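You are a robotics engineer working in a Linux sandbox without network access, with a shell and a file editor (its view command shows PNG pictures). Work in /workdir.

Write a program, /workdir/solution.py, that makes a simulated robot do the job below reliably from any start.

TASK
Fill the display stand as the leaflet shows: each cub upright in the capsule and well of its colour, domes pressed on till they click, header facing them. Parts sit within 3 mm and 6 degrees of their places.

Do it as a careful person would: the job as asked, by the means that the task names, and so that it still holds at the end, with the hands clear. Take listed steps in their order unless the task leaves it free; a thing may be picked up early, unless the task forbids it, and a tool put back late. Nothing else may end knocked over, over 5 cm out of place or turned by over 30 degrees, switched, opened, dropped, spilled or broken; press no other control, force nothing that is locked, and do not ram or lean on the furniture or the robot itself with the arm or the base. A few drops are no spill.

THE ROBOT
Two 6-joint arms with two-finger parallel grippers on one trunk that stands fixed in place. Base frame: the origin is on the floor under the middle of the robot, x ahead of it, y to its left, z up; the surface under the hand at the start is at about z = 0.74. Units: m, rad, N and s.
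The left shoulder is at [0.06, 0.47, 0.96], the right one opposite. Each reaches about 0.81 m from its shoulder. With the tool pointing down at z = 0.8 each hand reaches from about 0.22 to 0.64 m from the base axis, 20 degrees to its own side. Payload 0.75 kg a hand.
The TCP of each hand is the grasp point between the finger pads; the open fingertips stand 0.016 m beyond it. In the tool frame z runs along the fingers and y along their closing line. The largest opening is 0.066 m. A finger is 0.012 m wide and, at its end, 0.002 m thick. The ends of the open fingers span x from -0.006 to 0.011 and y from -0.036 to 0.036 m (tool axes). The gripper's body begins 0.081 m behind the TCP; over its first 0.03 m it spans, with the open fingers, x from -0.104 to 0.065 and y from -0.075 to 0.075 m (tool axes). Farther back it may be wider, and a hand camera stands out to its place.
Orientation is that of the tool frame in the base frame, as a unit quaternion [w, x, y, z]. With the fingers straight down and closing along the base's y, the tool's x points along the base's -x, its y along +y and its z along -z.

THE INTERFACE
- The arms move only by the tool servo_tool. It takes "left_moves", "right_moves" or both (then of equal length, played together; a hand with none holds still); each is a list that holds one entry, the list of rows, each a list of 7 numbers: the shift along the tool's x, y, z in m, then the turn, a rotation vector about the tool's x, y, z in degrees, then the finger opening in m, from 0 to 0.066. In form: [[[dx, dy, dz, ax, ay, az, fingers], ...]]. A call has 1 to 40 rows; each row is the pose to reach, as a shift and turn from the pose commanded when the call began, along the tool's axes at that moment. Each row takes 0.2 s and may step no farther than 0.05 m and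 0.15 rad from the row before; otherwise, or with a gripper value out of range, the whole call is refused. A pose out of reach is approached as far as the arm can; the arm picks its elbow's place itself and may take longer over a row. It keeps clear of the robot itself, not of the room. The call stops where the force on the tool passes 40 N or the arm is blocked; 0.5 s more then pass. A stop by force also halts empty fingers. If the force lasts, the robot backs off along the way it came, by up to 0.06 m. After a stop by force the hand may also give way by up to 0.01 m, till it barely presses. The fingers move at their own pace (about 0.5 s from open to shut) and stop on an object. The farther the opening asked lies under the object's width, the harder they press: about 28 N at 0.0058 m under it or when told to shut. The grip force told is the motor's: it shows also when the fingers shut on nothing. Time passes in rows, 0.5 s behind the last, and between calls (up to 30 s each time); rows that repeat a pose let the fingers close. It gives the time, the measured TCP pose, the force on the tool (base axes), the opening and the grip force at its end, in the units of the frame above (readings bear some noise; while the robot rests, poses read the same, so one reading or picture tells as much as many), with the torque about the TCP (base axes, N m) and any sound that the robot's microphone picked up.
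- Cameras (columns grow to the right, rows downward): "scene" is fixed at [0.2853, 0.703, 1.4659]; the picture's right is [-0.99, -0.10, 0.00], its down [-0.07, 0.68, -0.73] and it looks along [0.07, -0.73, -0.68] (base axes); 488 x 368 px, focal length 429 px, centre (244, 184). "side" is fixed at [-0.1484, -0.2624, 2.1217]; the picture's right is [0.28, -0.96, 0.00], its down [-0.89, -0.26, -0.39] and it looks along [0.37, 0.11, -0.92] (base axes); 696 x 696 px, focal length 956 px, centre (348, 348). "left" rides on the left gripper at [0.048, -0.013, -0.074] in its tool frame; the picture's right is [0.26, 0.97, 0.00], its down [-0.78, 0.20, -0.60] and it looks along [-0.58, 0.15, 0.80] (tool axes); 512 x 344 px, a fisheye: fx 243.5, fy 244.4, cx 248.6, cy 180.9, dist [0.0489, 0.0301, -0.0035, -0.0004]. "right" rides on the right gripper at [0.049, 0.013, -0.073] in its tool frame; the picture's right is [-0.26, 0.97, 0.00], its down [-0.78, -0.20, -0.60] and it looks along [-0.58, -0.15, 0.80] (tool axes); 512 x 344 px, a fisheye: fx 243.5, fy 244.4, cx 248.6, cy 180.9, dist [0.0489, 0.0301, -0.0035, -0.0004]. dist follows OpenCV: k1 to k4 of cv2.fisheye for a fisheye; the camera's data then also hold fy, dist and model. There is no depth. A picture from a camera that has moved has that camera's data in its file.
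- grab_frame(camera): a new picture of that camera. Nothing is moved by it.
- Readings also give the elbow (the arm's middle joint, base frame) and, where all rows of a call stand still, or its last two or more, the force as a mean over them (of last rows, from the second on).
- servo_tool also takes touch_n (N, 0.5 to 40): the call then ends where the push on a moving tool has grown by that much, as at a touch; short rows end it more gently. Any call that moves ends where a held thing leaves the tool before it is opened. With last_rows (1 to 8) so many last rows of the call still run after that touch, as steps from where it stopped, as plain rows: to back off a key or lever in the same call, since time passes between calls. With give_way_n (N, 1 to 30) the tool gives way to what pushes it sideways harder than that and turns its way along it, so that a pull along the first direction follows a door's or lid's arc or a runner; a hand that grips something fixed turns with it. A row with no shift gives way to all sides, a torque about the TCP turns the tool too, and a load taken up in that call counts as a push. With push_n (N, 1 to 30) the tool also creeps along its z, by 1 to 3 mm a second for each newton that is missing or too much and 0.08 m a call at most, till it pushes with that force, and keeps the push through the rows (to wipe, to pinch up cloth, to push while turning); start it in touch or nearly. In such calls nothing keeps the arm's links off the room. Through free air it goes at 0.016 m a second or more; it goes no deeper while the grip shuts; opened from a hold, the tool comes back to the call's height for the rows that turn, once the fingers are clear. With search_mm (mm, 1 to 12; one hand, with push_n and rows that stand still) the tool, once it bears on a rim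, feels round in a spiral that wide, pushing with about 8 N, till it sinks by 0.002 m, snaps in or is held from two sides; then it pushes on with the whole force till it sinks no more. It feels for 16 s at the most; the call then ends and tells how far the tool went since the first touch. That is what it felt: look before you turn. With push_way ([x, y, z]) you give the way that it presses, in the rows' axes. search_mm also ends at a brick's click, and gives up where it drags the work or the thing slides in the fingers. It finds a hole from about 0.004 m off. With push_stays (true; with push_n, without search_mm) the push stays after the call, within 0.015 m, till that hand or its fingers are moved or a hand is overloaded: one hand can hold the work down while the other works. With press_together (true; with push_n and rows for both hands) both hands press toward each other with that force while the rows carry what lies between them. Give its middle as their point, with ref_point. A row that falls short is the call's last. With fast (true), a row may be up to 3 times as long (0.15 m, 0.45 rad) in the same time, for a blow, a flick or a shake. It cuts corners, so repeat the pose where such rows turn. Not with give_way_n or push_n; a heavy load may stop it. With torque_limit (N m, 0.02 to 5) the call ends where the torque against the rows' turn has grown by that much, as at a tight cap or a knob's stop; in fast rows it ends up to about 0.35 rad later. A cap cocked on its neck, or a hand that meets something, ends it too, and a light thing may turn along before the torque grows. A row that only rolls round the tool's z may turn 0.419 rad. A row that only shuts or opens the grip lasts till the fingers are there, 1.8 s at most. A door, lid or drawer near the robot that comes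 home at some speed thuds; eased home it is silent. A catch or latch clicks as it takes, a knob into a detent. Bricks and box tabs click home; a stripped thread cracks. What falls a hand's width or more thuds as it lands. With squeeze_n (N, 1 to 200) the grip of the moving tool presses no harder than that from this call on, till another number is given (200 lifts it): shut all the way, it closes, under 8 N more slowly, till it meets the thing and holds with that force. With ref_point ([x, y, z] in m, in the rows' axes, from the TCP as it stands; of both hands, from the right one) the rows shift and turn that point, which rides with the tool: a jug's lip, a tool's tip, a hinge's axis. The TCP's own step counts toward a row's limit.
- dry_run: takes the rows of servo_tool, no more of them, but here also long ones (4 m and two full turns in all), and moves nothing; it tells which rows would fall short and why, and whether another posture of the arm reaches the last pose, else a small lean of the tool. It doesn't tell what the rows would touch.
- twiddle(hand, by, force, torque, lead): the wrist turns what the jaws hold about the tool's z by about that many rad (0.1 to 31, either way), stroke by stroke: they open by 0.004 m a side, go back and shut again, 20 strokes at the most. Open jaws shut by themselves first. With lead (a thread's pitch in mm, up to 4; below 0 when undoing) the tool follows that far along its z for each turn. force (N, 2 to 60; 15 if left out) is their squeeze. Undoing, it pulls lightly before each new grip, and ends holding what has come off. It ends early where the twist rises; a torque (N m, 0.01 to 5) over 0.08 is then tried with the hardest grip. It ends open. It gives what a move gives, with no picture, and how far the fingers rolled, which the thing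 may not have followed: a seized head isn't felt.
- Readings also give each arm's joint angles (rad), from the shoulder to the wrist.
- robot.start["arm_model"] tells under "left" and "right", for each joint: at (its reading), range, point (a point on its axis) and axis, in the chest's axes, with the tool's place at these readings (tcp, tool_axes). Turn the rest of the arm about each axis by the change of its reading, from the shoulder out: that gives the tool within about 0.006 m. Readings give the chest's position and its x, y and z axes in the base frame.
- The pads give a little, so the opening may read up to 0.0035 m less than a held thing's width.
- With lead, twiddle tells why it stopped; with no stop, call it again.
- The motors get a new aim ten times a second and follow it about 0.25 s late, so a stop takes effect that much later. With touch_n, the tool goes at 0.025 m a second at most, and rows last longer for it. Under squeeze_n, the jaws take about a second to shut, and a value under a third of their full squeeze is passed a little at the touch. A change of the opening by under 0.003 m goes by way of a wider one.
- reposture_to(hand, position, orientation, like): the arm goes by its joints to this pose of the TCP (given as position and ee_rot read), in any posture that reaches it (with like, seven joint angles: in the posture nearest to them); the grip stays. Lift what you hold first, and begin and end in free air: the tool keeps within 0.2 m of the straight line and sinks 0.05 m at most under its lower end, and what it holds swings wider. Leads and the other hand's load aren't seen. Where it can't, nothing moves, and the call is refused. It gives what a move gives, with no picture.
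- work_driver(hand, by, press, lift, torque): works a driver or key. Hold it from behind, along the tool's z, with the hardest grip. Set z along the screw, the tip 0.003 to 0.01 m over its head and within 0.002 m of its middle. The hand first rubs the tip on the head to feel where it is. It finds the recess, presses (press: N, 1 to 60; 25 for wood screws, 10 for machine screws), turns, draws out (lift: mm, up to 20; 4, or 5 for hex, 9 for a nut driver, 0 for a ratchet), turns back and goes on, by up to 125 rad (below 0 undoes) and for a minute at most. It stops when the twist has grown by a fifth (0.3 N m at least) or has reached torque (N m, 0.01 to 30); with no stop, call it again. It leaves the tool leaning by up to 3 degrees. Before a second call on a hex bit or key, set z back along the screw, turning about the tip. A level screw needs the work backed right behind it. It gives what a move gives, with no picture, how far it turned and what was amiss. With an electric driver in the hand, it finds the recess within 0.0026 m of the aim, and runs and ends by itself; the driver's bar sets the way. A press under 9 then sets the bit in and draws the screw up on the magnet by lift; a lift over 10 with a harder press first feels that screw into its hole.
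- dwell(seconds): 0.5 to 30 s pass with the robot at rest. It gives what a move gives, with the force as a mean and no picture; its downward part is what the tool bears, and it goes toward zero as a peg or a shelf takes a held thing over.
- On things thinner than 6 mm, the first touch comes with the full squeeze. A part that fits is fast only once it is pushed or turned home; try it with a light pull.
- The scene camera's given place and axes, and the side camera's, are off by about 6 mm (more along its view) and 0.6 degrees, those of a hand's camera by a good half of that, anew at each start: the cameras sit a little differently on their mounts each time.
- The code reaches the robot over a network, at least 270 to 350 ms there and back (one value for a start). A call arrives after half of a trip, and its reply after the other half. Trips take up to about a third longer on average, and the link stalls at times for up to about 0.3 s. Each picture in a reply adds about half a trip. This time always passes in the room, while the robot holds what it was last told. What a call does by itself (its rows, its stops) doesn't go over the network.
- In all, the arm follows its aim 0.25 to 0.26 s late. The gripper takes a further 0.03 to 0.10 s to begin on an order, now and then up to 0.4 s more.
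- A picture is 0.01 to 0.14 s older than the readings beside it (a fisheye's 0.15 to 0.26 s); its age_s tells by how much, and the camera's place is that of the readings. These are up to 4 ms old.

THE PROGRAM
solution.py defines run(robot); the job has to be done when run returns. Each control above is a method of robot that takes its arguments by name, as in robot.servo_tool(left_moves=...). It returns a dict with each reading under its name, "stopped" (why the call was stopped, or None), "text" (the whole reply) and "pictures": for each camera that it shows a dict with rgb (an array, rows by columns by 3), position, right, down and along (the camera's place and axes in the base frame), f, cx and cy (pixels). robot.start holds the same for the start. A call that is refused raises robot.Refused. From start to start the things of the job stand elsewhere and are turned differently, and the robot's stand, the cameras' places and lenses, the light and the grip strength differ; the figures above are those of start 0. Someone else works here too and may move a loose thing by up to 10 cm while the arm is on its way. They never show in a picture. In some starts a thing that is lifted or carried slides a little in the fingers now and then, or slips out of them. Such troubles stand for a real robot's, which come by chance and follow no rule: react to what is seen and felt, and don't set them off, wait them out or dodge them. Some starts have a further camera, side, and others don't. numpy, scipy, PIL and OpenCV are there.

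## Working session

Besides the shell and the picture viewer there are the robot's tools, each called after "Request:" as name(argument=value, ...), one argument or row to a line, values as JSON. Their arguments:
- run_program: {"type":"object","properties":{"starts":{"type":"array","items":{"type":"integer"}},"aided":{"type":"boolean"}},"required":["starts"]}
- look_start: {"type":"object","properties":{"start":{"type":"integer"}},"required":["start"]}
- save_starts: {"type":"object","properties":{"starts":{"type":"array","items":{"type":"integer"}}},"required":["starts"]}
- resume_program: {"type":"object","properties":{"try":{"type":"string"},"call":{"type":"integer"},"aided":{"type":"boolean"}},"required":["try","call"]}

Start 0 reads:
time: 0.0
left_position: [0.2865, 0.0364, 1.0581]
left_ee_rot: [-0.005, 0.003, 1.0, 0.01]
left_force: [1.1, -1.4, 0.8]
left_wrist_torque: [-0.01, 0.01, 0.03]
left_finger_gap: 0.0661
left_grip_force: 0.2
left_joint angles: [1.089, 0.524, 0.0, 0.82, 0.0, 1.822, 1.084]
left_elbow: [0.154, 0.2954, 1.1902]
right_position: [0.3708, -0.3063, 1.0651]
right_ee_rot: [-0.008, 0.0, 1.0, -0.005]
right_force: [0.1, 0.7, -0.2]
right_wrist_torque: [-0.02, 0.02, 0.03]
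right_finger_gap: 0.0659
right_grip_force: 0.0
right_joint angles: [0.485, -0.014, 0.0, 1.573, -0.002, 1.604, 0.483]
right_elbow: [0.109, -0.443, 1.2581]
chest position: [-0.0, -0.0002, 0.96]
chest axes: [[1.0, -0.0002, 0.0], [0.0002, 1.0, 0.0], [0.0, 0.0, 1.0]]
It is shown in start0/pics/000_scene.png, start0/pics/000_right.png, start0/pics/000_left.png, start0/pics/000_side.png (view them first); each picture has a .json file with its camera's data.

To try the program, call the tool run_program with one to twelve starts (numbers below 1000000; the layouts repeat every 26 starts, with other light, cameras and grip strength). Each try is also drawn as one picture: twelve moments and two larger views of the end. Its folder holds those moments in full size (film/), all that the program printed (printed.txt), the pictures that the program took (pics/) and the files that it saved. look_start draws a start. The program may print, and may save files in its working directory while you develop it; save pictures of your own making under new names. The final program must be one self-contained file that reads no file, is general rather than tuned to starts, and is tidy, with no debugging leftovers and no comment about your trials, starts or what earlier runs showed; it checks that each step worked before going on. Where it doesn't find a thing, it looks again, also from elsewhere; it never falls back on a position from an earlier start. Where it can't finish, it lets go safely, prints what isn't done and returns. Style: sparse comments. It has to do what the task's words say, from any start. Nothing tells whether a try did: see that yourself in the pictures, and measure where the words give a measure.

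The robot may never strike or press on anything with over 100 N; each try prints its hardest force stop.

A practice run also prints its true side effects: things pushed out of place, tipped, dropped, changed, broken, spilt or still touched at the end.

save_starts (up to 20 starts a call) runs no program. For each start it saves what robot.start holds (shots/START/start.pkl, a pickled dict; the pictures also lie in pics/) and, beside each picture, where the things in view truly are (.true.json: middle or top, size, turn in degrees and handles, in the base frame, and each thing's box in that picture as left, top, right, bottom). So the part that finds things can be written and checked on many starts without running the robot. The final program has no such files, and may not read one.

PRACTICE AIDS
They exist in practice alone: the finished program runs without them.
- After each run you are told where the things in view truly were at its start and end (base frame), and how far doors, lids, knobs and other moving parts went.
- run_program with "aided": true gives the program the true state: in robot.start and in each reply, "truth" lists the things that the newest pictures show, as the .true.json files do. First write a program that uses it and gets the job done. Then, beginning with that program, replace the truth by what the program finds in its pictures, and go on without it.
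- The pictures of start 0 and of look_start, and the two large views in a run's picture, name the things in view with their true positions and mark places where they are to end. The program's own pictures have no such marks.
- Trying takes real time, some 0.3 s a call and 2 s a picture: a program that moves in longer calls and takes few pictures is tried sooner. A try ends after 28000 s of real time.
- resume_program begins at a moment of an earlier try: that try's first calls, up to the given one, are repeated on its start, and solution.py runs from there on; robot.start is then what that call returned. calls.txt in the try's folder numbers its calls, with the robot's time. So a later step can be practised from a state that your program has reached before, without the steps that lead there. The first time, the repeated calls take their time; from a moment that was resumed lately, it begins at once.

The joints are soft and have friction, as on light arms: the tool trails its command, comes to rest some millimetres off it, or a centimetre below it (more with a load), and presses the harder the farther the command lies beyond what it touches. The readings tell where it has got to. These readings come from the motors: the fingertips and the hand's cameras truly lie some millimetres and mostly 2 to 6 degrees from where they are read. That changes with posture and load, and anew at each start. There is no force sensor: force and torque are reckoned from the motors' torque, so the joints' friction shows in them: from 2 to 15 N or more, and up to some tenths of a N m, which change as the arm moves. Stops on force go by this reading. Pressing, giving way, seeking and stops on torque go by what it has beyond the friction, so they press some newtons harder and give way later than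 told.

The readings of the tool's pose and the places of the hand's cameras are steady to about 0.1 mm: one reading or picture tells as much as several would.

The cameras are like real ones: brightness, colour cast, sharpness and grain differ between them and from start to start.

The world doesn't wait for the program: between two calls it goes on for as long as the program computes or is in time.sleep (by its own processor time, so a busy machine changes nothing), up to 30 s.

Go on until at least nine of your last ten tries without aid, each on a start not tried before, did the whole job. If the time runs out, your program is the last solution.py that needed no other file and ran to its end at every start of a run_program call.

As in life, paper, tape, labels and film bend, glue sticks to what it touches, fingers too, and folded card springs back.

```bash
cd /workdir; ls -laR . | head -50; for f in start0/pics/*.json; do echo $f; cat $f; echo; done; nproc; free -g; python3 -c "import cv2, scipy, numpy; print(cv2.__version__, scipy.__version__, numpy.__version__)"; pip list 2>/dev/null
```

```text
.:
total 16
drwxr-xr-x  4 agent agent 4096 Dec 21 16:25 .
drwxr-xr-x 22 root  root  4096 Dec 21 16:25 ..
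drwxr-xr-x  2 agent agent 4096 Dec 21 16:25 pics
drwxr-xr-x  3 agent agent 4096 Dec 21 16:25 start0

./pics:
total 8
drwxr-xr-x 2 agent agent 4096 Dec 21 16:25 .
drwxr-xr-x 4 agent agent 4096 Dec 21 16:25 ..

./start0:
total 12
drwxr-xr-x 3 agent agent 4096 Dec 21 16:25 .
drwxr-xr-x 4 agent agent 4096 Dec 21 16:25 ..
drwxr-xr-x 2 agent agent 4096 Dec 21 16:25 pics

./start0/pics:
total 1408
drwxr-xr-x 2 agent agent   4096 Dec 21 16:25 .
drwxr-xr-x 3 agent agent   4096 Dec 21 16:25 ..
-rw-r--r-- 1 agent agent    273 Jan  1  1970 000_left.json
-rw-r--r-- 1 agent agent 236681 Jan  1  1970 000_left.png
-rw-r--r-- 1 agent agent    277 Jan  1  1970 000_right.json
-rw-r--r-- 1 agent agent 247827 Jan  1  1970 000_right.png
-rw-r--r-- 1 agent agent    197 Jan  1  1970 000_scene.json
-rw-r--r-- 1 agent agent 277890 Jan  1  1970 000_scene.png
-rw-r--r-- 1 agent agent    199 Jan  1  1970 000_side.json
-rw-r--r-- 1 agent agent 647435 Jan  1  1970 000_side.png
start0/pics/000_left.json
{"position": [0.2387, 0.0222, 1.1321], "right": [-0.2501, 0.9679, 0.0227], "down": [0.783, 0.1885, 0.5928], "along": [0.5695, 0.1661, -0.805], "f": 243.5, "cx": 248.6, "cy": 180.9, "fy": 244.4, "dist": [0.0489, 0.0301, -0.0035, -0.0004], "model": "fisheye", "age_s": 0.219}
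start0/pics/000_right.json
{"position": [0.3231, -0.2929, 1.1391], "right": [0.2555, 0.9667, -0.015], "down": [0.7852, -0.1984, 0.5865], "along": [0.5641, -0.1616, -0.8098], "f": 243.5, "cx": 248.6, "cy": 180.9, "fy": 244.4, "dist": [0.0489, 0.0301, -0.0035, -0.0004], "model": "fisheye", "age_s": 0.181}
start0/pics/000_scene.json
{"position": [0.2853, 0.703, 1.4659], "right": [-0.9949, -0.1011, 0.0], "down": [-0.0688, 0.6773, -0.7325], "along": [0.074, -0.7287, -0.6808], "f": 428.7, "cx": 244.0, "cy": 184.0, "age_s": 0.024}
start0/pics/000_side.json
{"position": [-0.1484, -0.2624, 2.1217], "right": [0.2763, -0.9611, 0.0], "down": [-0.8869, -0.255, -0.3853], "along": [0.3703, 0.1065, -0.9228], "f": 956.1, "cx": 348.0, "cy": 348.0, "age_s": 0.048}
2
               total        used        free      shared  buff/cache   available
Mem:               3           0           3           0           0           3
Swap:              0           0           0
4.12.0 1.16.1 2.3.5
```

View /workdir/start0/pics/000_scene.png

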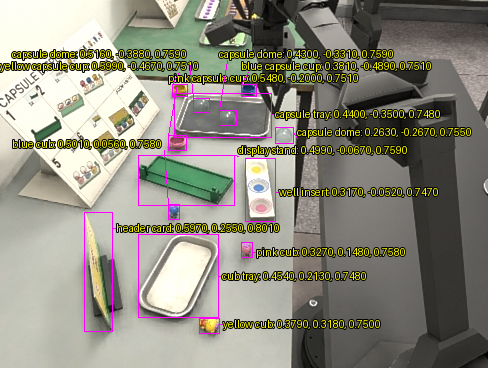

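View /workdir/start0/pics/000_side.png

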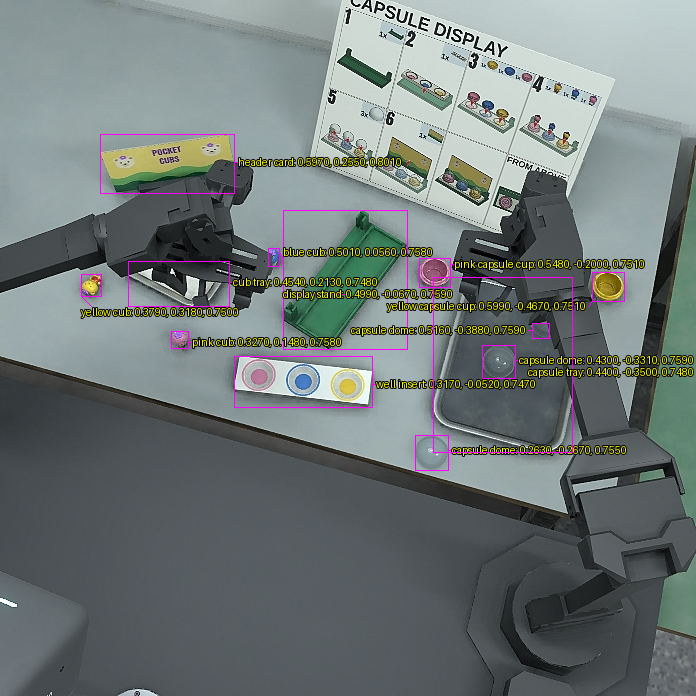

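View /workdir/start0/pics/000_left.png

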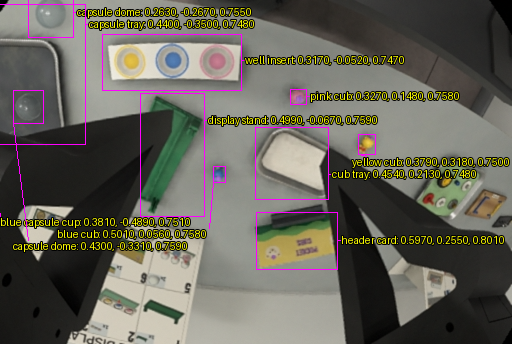

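View /workdir/start0/pics/000_right.png

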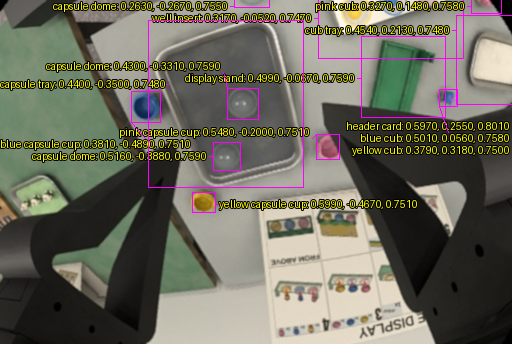

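Request:
save_starts(
  starts=[0,1,2,3,4,5,6,7,8,9,10,11,12,13,14,15,16,17,18,19],
)

```text
shots/0: start.pkl, pics/000_scene.true.json, pics/000_right.true.json, pics/000_left.true.json, pics/000_side.true.json
shots/1: start.pkl, pics/000_scene.true.json, pics/000_right.true.json, pics/000_left.true.json, pics/000_side.true.json
shots/2: start.pkl, pics/000_scene.true.json, pics/000_right.true.json, pics/000_left.true.json, pics/000_side.true.json
shots/3: start.pkl, pics/000_scene.true.json, pics/000_right.true.json, pics/000_left.true.json, pics/000_side.true.json
shots/4: start.pkl, pics/000_scene.true.json, pics/000_right.true.json, pics/000_left.true.json, pics/000_side.true.json
shots/5: start.pkl, pics/000_scene.true.json, pics/000_right.true.json, pics/000_left.true.json, pics/000_side.true.json
shots/6: start.pkl, pics/000_scene.true.json, pics/000_right.true.json, pics/000_left.true.json, pics/000_side.true.json
shots/7: start.pkl, pics/000_scene.true.json, pics/000_right.true.json, pics/000_left.true.json, pics/000_side.true.json
shots/8: start.pkl, pics/000_scene.true.json, pics/000_right.true.json, pics/000_left.true.json, pics/000_side.true.json
shots/9: start.pkl, pics/000_scene.true.json, pics/000_right.true.json, pics/000_left.true.json, pics/000_side.true.json
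shots/10: start.pkl, pics/000_scene.true.json, pics/000_right.true.json, pics/000_left.true.json, pics/000_side.true.json
shots/11: start.pkl, pics/000_scene.true.json, pics/000_right.true.json, pics/000_left.true.json, pics/000_side.true.json
shots/12: start.pkl, pics/000_scene.true.json, pics/000_right.true.json, pics/000_left.true.json, pics/000_side.true.json
shots/13: start.pkl, pics/000_scene.true.json, pics/000_right.true.json, pics/000_left.true.json, pics/000_side.true.json
shots/14: start.pkl, pics/000_scene.true.json, pics/000_right.true.json, pics/000_left.true.json, pics/000_side.true.json
shots/15: start.pkl, pics/000_scene.true.json, pics/000_right.true.json, pics/000_left.true.json, pics/000_side.true.json
shots/16: start.pkl, pics/000_scene.true.json, pics/000_right.true.json, pics/000_left.true.json, pics/000_side.true.json
shots/17: start.pkl, pics/000_scene.true.json, pics/000_right.true.json, pics/000_left.true.json, pics/000_side.true.json
shots/18: start.pkl, pics/000_scene.true.json, pics/000_right.true.json, pics/000_left.true.json, pics/000_side.true.json
shots/19: start.pkl, pics/000_scene.true.json, pics/000_right.true.json, pics/000_left.true.json, pics/000_side.true.json
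```

```bash
cd /workdir; ls shots/0/pics; cat shots/0/pics/000_side.true.json; echo; python3 -c "
import pickle
s=pickle.load(open('shots/0/start.pkl','rb'))
for k,v in s.items():
    if k=='pictures':
        for c,p in v.items(): print(c,{a:(b if a!='rgb' else b.shape) for a,b in p.items()})
    else: print(k,':',v)
"; ls shots/*/pics/*side.png
```

```text
000_left.json
000_left.png
000_left.true.json
000_right.json
000_right.png
000_right.true.json
000_scene.json
000_scene.png
000_scene.true.json
000_side.json
000_side.png
000_side.true.json
{"time_s": 0.0, "things": [{"name": "display stand", "centre": [0.499, -0.067, 0.759], "size": [0.22, 0.089, 0.038], "yaw": -19.0, "tilt": 0, "foot_top_z": [0.74, 0.778], "box": [283, 210, 407, 349]}, {"name": "well insert", "centre": [0.317, -0.052, 0.747], "size": [0.204, 0.054, 0.014], "yaw": -81.0, "tilt": 0, "foot_top_z": [0.74, 0.754], "box": [234, 356, 372, 407]}, {"name": "header card", "centre": [0.597, 0.255, 0.801], "size": [0.2, 0.003, 0.11], "yaw": -64.0, "tilt": 2, "foot_top_z": [0.746, 0.856], "box": [100, 134, 234, 193]}, {"name": "pink capsule cup", "centre": [0.548, -0.2, 0.751], "size": [0.049, 0.049, 0.023], "yaw": -144.0, "tilt": 0, "foot_top_z": [0.74, 0.763], "box": [419, 258, 450, 287]}, {"name": "pink cub", "centre": [0.327, 0.148, 0.758], "size": [0.026, 0.021, 0.036], "yaw": -54.0, "tilt": 0, "foot_top_z": [0.74, 0.776], "box": [171, 331, 188, 348]}, {"name": "blue capsule cup", "centre": [0.381, -0.489, 0.751], "size": [0.049, 0.049, 0.023], "yaw": -74.0, "tilt": 0, "foot_top_z": [0.74, 0.763]}, {"name": "blue cub", "centre": [0.501, 0.056, 0.758], "size": [0.026, 0.021, 0.036], "yaw": 168.0, "tilt": 0, "foot_top_z": [0.74, 0.776], "box": [268, 248, 279, 266]}, {"name": "yellow capsule cup", "centre":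 [0.599, -0.467, 0.751], "size": [0.049, 0.049, 0.023], "yaw": 86.0, "tilt": 0, "foot_top_z": [0.74, 0.763], "box": [592, 272, 624, 301]}, {"name": "yellow cub", "centre": [0.379, 0.318, 0.75], "size": [0.026, 0.021, 0.036], "yaw": 78.0, "tilt": 83, "foot_top_z": [0.738, 0.763], "box": [81, 274, 101, 296]}, {"name": "capsule dome", "centre": [0.263, -0.267, 0.755], "size": [0.05, 0.05, 0.03], "yaw": 142.0, "tilt": 0, "foot_top_z": [0.74, 0.77], "box": [415, 435, 448, 470]}, {"name": "capsule dome", "centre": [0.43, -0.331, 0.759], "size": [0.05, 0.05, 0.03], "yaw": 171.0, "tilt": 0, "foot_top_z": [0.744, 0.774], "box": [482, 345, 515, 378]}, {"name": "capsule dome", "centre": [0.516, -0.388, 0.759], "size": [0.05, 0.05, 0.03], "yaw": -90.0, "tilt": 0, "foot_top_z": [0.744, 0.774], "box": [532, 323, 549, 338]}, {"name": "capsule tray", "centre": [0.44, -0.35, 0.748], "size": [0.2, 0.27, 0.016], "yaw": -90.0, "tilt": 0, "foot_top_z": [0.74, 0.756], "box": [433, 277, 572, 452]}, {"name": "cub tray", "centre": [0.454, 0.213, 0.748], "size": [0.19, 0.11, 0.016], "yaw": -103.0, "tilt": 0, "foot_top_z": [0.74, 0.756], "box": [128, 261, 229, 306]}]}
stopped : None
text : time: 0.0
left_position: [0.2865, 0.0364, 1.0581]
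left_ee_rot: [-0.005, 0.003, 1.0, 0.01]
left_force: [1.1, -1.4, 0.8]
left_wrist_torque: [-0.01, 0.01, 0.03]
left_finger_gap: 0.0661
left_grip_force: 0.2
left_joint angles: [1.089, 0.524, 0.0, 0.82, 0.0, 1.822, 1.084]
left_elbow: [0.154, 0.2954, 1.1902]
right_position: [0.3708, -0.3063, 1.0651]
right_ee_rot: [-0.008, 0.0, 1.0, -0.005]
right_force: [0.1, 0.7, -0.2]
right_wrist_torque: [-0.02, 0.02, 0.03]
right_finger_gap: 0.0659
right_grip_force: 0.0
right_joint angles: [0.485, -0.014, 0.0, 1.573, -0.002, 1.604, 0.483]
right_elbow: [0.109, -0.443, 1.2581]
chest position: [-0.0, -0.0002, 0.96]
chest axes: [[1.0, -0.0002, 0.0], [0.0002, 1.0, 0.0], [0.0, 0.0, 1.0]]
time : 0.0
left_position : [0.2865, 0.0364, 1.0581]
left_ee_rot : [-0.005, 0.003, 1.0, 0.01]
left_force : [1.1, -1.4, 0.8]
left_wrist_torque : [-0.01, 0.01, 0.03]
left_finger_gap : 0.0661
left_grip_force : 0.2
left_joint angles : [1.089, 0.524, 0.0, 0.82, 0.0, 1.822, 1.084]
left_elbow : [0.154, 0.2954, 1.1902]
right_position : [0.3708, -0.3063, 1.0651]
right_ee_rot : [-0.008, 0.0, 1.0, -0.005]
right_force : [0.1, 0.7, -0.2]
right_wrist_torque : [-0.02, 0.02, 0.03]
right_finger_gap : 0.0659
right_grip_force : 0.0
right_joint angles : [0.485, -0.014, 0.0, 1.573, -0.002, 1.604, 0.483]
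right_elbow : [0.109, -0.443, 1.2581]
chest position : [-0.0, -0.0002, 0.96]
chest axes : [[1.0, -0.0002, 0.0], [0.0002, 1.0, 0.0], [0.0, 0.0, 1.0]]
scene {'position': array([0.2853, 0.703 , 1.4659]), 'right': array([-0.9949, -0.1011,  0.    ]), 'down': array([-0.0688,  0.6773, -0.7325]), 'along': array([ 0.074 , -0.7287, -0.6808]), 'f': 428.7, 'cx': 244.0, 'cy': 184.0, 'age_s': 0.024, 'rgb': (368, 488, 3)}
right {'position': array([ 0.3231, -0.2929,  1.1391]), 'right': array([ 0.2555,  0.9667, -0.015 ]), 'down': array([ 0.7852, -0.1984,  0.5865]), 'along': array([ 0.5641, -0.1616, -0.8098]), 'f': 243.5, 'cx': 248.6, 'cy': 180.9, 'fy': 244.4, 'dist': array([ 0.0489,  0.0301, -0.0035, -0.0004]), 'model': 'fisheye', 'age_s': 0.181, 'rgb': (344, 512, 3)}
left {'position': array([0.2387, 0.0222, 1.1321]), 'right': array([-0.2501,  0.9679,  0.0227]), 'down': array([0.783 , 0.1885, 0.5928]), 'along': array([ 0.5695,  0.1661, -0.805 ]), 'f': 243.5, 'cx': 248.6, 'cy': 180.9, 'fy': 244.4, 'dist': array([ 0.0489,  0.0301, -0.0035, -0.0004]), 'model': 'fisheye', 'age_s': 0.219, 'rgb': (344, 512, 3)}
side {'position': array([-0.1484, -0.2624,  2.1217]), 'right': array([ 0.2763, -0.9611,  0.    ]), 'down': array([-0.8869, -0.255 , -0.3853]), 'along': array([ 0.3703,  0.1065, -0.9228]), 'f': 956.1, 'cx': 348.0, 'cy': 348.0, 'age_s': 0.048, 'rgb': (696, 696, 3)}
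arm_model : {'left': {'at': [1.08926, 0.5236, 0.0, 0.81996, 0.00017, 1.82247, 1.08298], 'range': [[-3.05433, 3.05433], [-1.81514, 1.22173], [0.0, 0.0], [0.03491, 3.10669], [-3.05433, 3.05433], [-1.8326, 2.19911], [-3.05433, 3.05433]], 'point': [[0.06, 0.47, -0.0481], [0.06, 0.47, 0.0], [0.06, 0.47, 0.0], [0.1534, 0.2913, 0.23], [0.2436, 0.1186, 0.2751], [0.2887, 0.0323, 0.2976], [0.2875, 0.0346, 0.1929]], 'axis': [[0.0, 0.0, -1.0], [0.8863, 0.4632, 0.0], [0.0, 0.0, 0.0], [0.8863, 0.4632, 0.0], [-0.4513, 0.8635, -0.2253], [0.8863, 0.4631, -0.0001], [0.0114, -0.0216, 0.9997]], 'slides': [False, False, False, False, False, False, False], 'tcp': [0.2865, 0.0366, 0.0979], 'tool_axes': [[-0.9999, 0.0053, 0.0108], [0.0055, 0.9998, 0.0216], [-0.0106, 0.0216, -0.9997]]}, 'right': {'at': [0.4852, -0.01414, 0.0, 1.57184, -0.00105, 1.60396, 0.48328], 'range': [[-3.05433, 3.05433], [-1.81514, 1.22173], [0.0, 0.0], [0.03491, 3.10669], [-3.05433, 3.05433], [-1.8326, 2.19911], [-3.05433, 3.05433]], 'point': [[0.06, -0.47, -0.048], [0.06, -0.47, 0.0], [0.06, -0.47, 0.0], [0.1089, -0.4442, 0.3008], [0.2858, -0.3509, 0.3034], [0.3743, -0.3043, 0.3048], [0.3725, -0.3054, 0.2]], 'axis': [[0.0, 0.0, 1.0], [-0.4664, 0.8846, 0.0], [0.0, 0.0, 0.0], [-0.4664, 0.8846, 0.0], [0.8845, 0.4664, 0.0131], [-0.4664, 0.8846, -0.001], [-0.0173, -0.0102, -0.9998]], 'slides': [False, False, False, False, False, False, False], 'tcp': [0.3709, -0.3063, 0.105], 'tool_axes': [[-0.9999, -0.001, 0.0165], [-0.0011, 0.9999, -0.0102], [-0.0165, -0.0102, -0.9998]]}}
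shots/0/pics/000_side.png
shots/1/pics/000_side.png
shots/10/pics/000_side.png
shots/11/pics/000_side.png
shots/12/pics/000_side.png
shots/13/pics/000_side.png
shots/14/pics/000_side.png
shots/15/pics/000_side.png
shots/16/pics/000_side.png
shots/17/pics/000_side.png
shots/18/pics/000_side.png
shots/19/pics/000_side.png
shots/2/pics/000_side.png
shots/3/pics/000_side.png
shots/4/pics/000_side.png
shots/5/pics/000_side.png
shots/6/pics/000_side.png
shots/7/pics/000_side.png
shots/8/pics/000_side.png
shots/9/pics/000_side.png
```

Request:
save_starts(
  starts=[20,21,22,23,24,25,26,27,28,29,30,31,32,33,34,35,36,37,38,39],
)

```text
shots/20: start.pkl, pics/000_scene.true.json, pics/000_right.true.json, pics/000_left.true.json, pics/000_side.true.json
shots/21: start.pkl, pics/000_scene.true.json, pics/000_right.true.json, pics/000_left.true.json, pics/000_side.true.json
shots/22: start.pkl, pics/000_scene.true.json, pics/000_right.true.json, pics/000_left.true.json, pics/000_side.true.json
shots/23: start.pkl, pics/000_scene.true.json, pics/000_right.true.json, pics/000_left.true.json, pics/000_side.true.json
shots/24: start.pkl, pics/000_scene.true.json, pics/000_right.true.json, pics/000_left.true.json, pics/000_side.true.json
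shots/25: start.pkl, pics/000_scene.true.json, pics/000_right.true.json, pics/000_left.true.json, pics/000_side.true.json
shots/26: start.pkl, pics/000_scene.true.json, pics/000_right.true.json, pics/000_left.true.json, pics/000_side.true.json
shots/27: start.pkl, pics/000_scene.true.json, pics/000_right.true.json, pics/000_left.true.json, pics/000_side.true.json
shots/28: start.pkl, pics/000_scene.true.json, pics/000_right.true.json, pics/000_left.true.json, pics/000_side.true.json
shots/29: start.pkl, pics/000_scene.true.json, pics/000_right.true.json, pics/000_left.true.json, pics/000_side.true.json
shots/30: start.pkl, pics/000_scene.true.json, pics/000_right.true.json, pics/000_left.true.json, pics/000_side.true.json
shots/31: start.pkl, pics/000_scene.true.json, pics/000_right.true.json, pics/000_left.true.json, pics/000_side.true.json
shots/32: start.pkl, pics/000_scene.true.json, pics/000_right.true.json, pics/000_left.true.json, pics/000_side.true.json
shots/33: start.pkl, pics/000_scene.true.json, pics/000_right.true.json, pics/000_left.true.json, pics/000_side.true.json
shots/34: start.pkl, pics/000_scene.true.json, pics/000_right.true.json, pics/000_left.true.json, pics/000_side.true.json
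shots/35: start.pkl, pics/000_scene.true.json, pics/000_right.true.json, pics/000_left.true.json, pics/000_side.true.json
shots/36: start.pkl, pics/000_scene.true.json, pics/000_right.true.json, pics/000_left.true.json, pics/000_side.true.json
shots/37: start.pkl, pics/000_scene.true.json, pics/000_right.true.json, pics/000_left.true.json, pics/000_side.true.json
shots/38: start.pkl, pics/000_scene.true.json, pics/000_right.true.json, pics/000_left.true.json, pics/000_side.true.json
shots/39: start.pkl, pics/000_scene.true.json, pics/000_right.true.json, pics/000_left.true.json, pics/000_side.true.json
```

```bash
cd /workdir; mkdir -p tools v; python3 -c "
import cv2,numpy as np
for g in range(2):
    ims=[cv2.imread(f'shots/{i}/pics/000_side.png') for i in range(g*4,g*4+4)]
    print([i.shape for i in ims])
    ims=[cv2.resize(i,(696,696)) for i in ims]
    cv2.imwrite(f'v/m{g}.png',np.vstack([np.hstack(ims[:2]),np.hstack(ims[2:])]))
im=cv2.imread('shots/0/pics/000_side.png')
cv2.imwrite('v/leaf.png',cv2.resize(im[0:260,300:630],None,fx=4,fy=4,interpolation=cv2.INTER_CUBIC))
"
```

```text
[(696, 696, 3), (696, 696, 3), (696, 696, 3), (696, 696, 3)]
[(696, 696, 3), (696, 696, 3), (696, 696, 3), (696, 696, 3)]
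```

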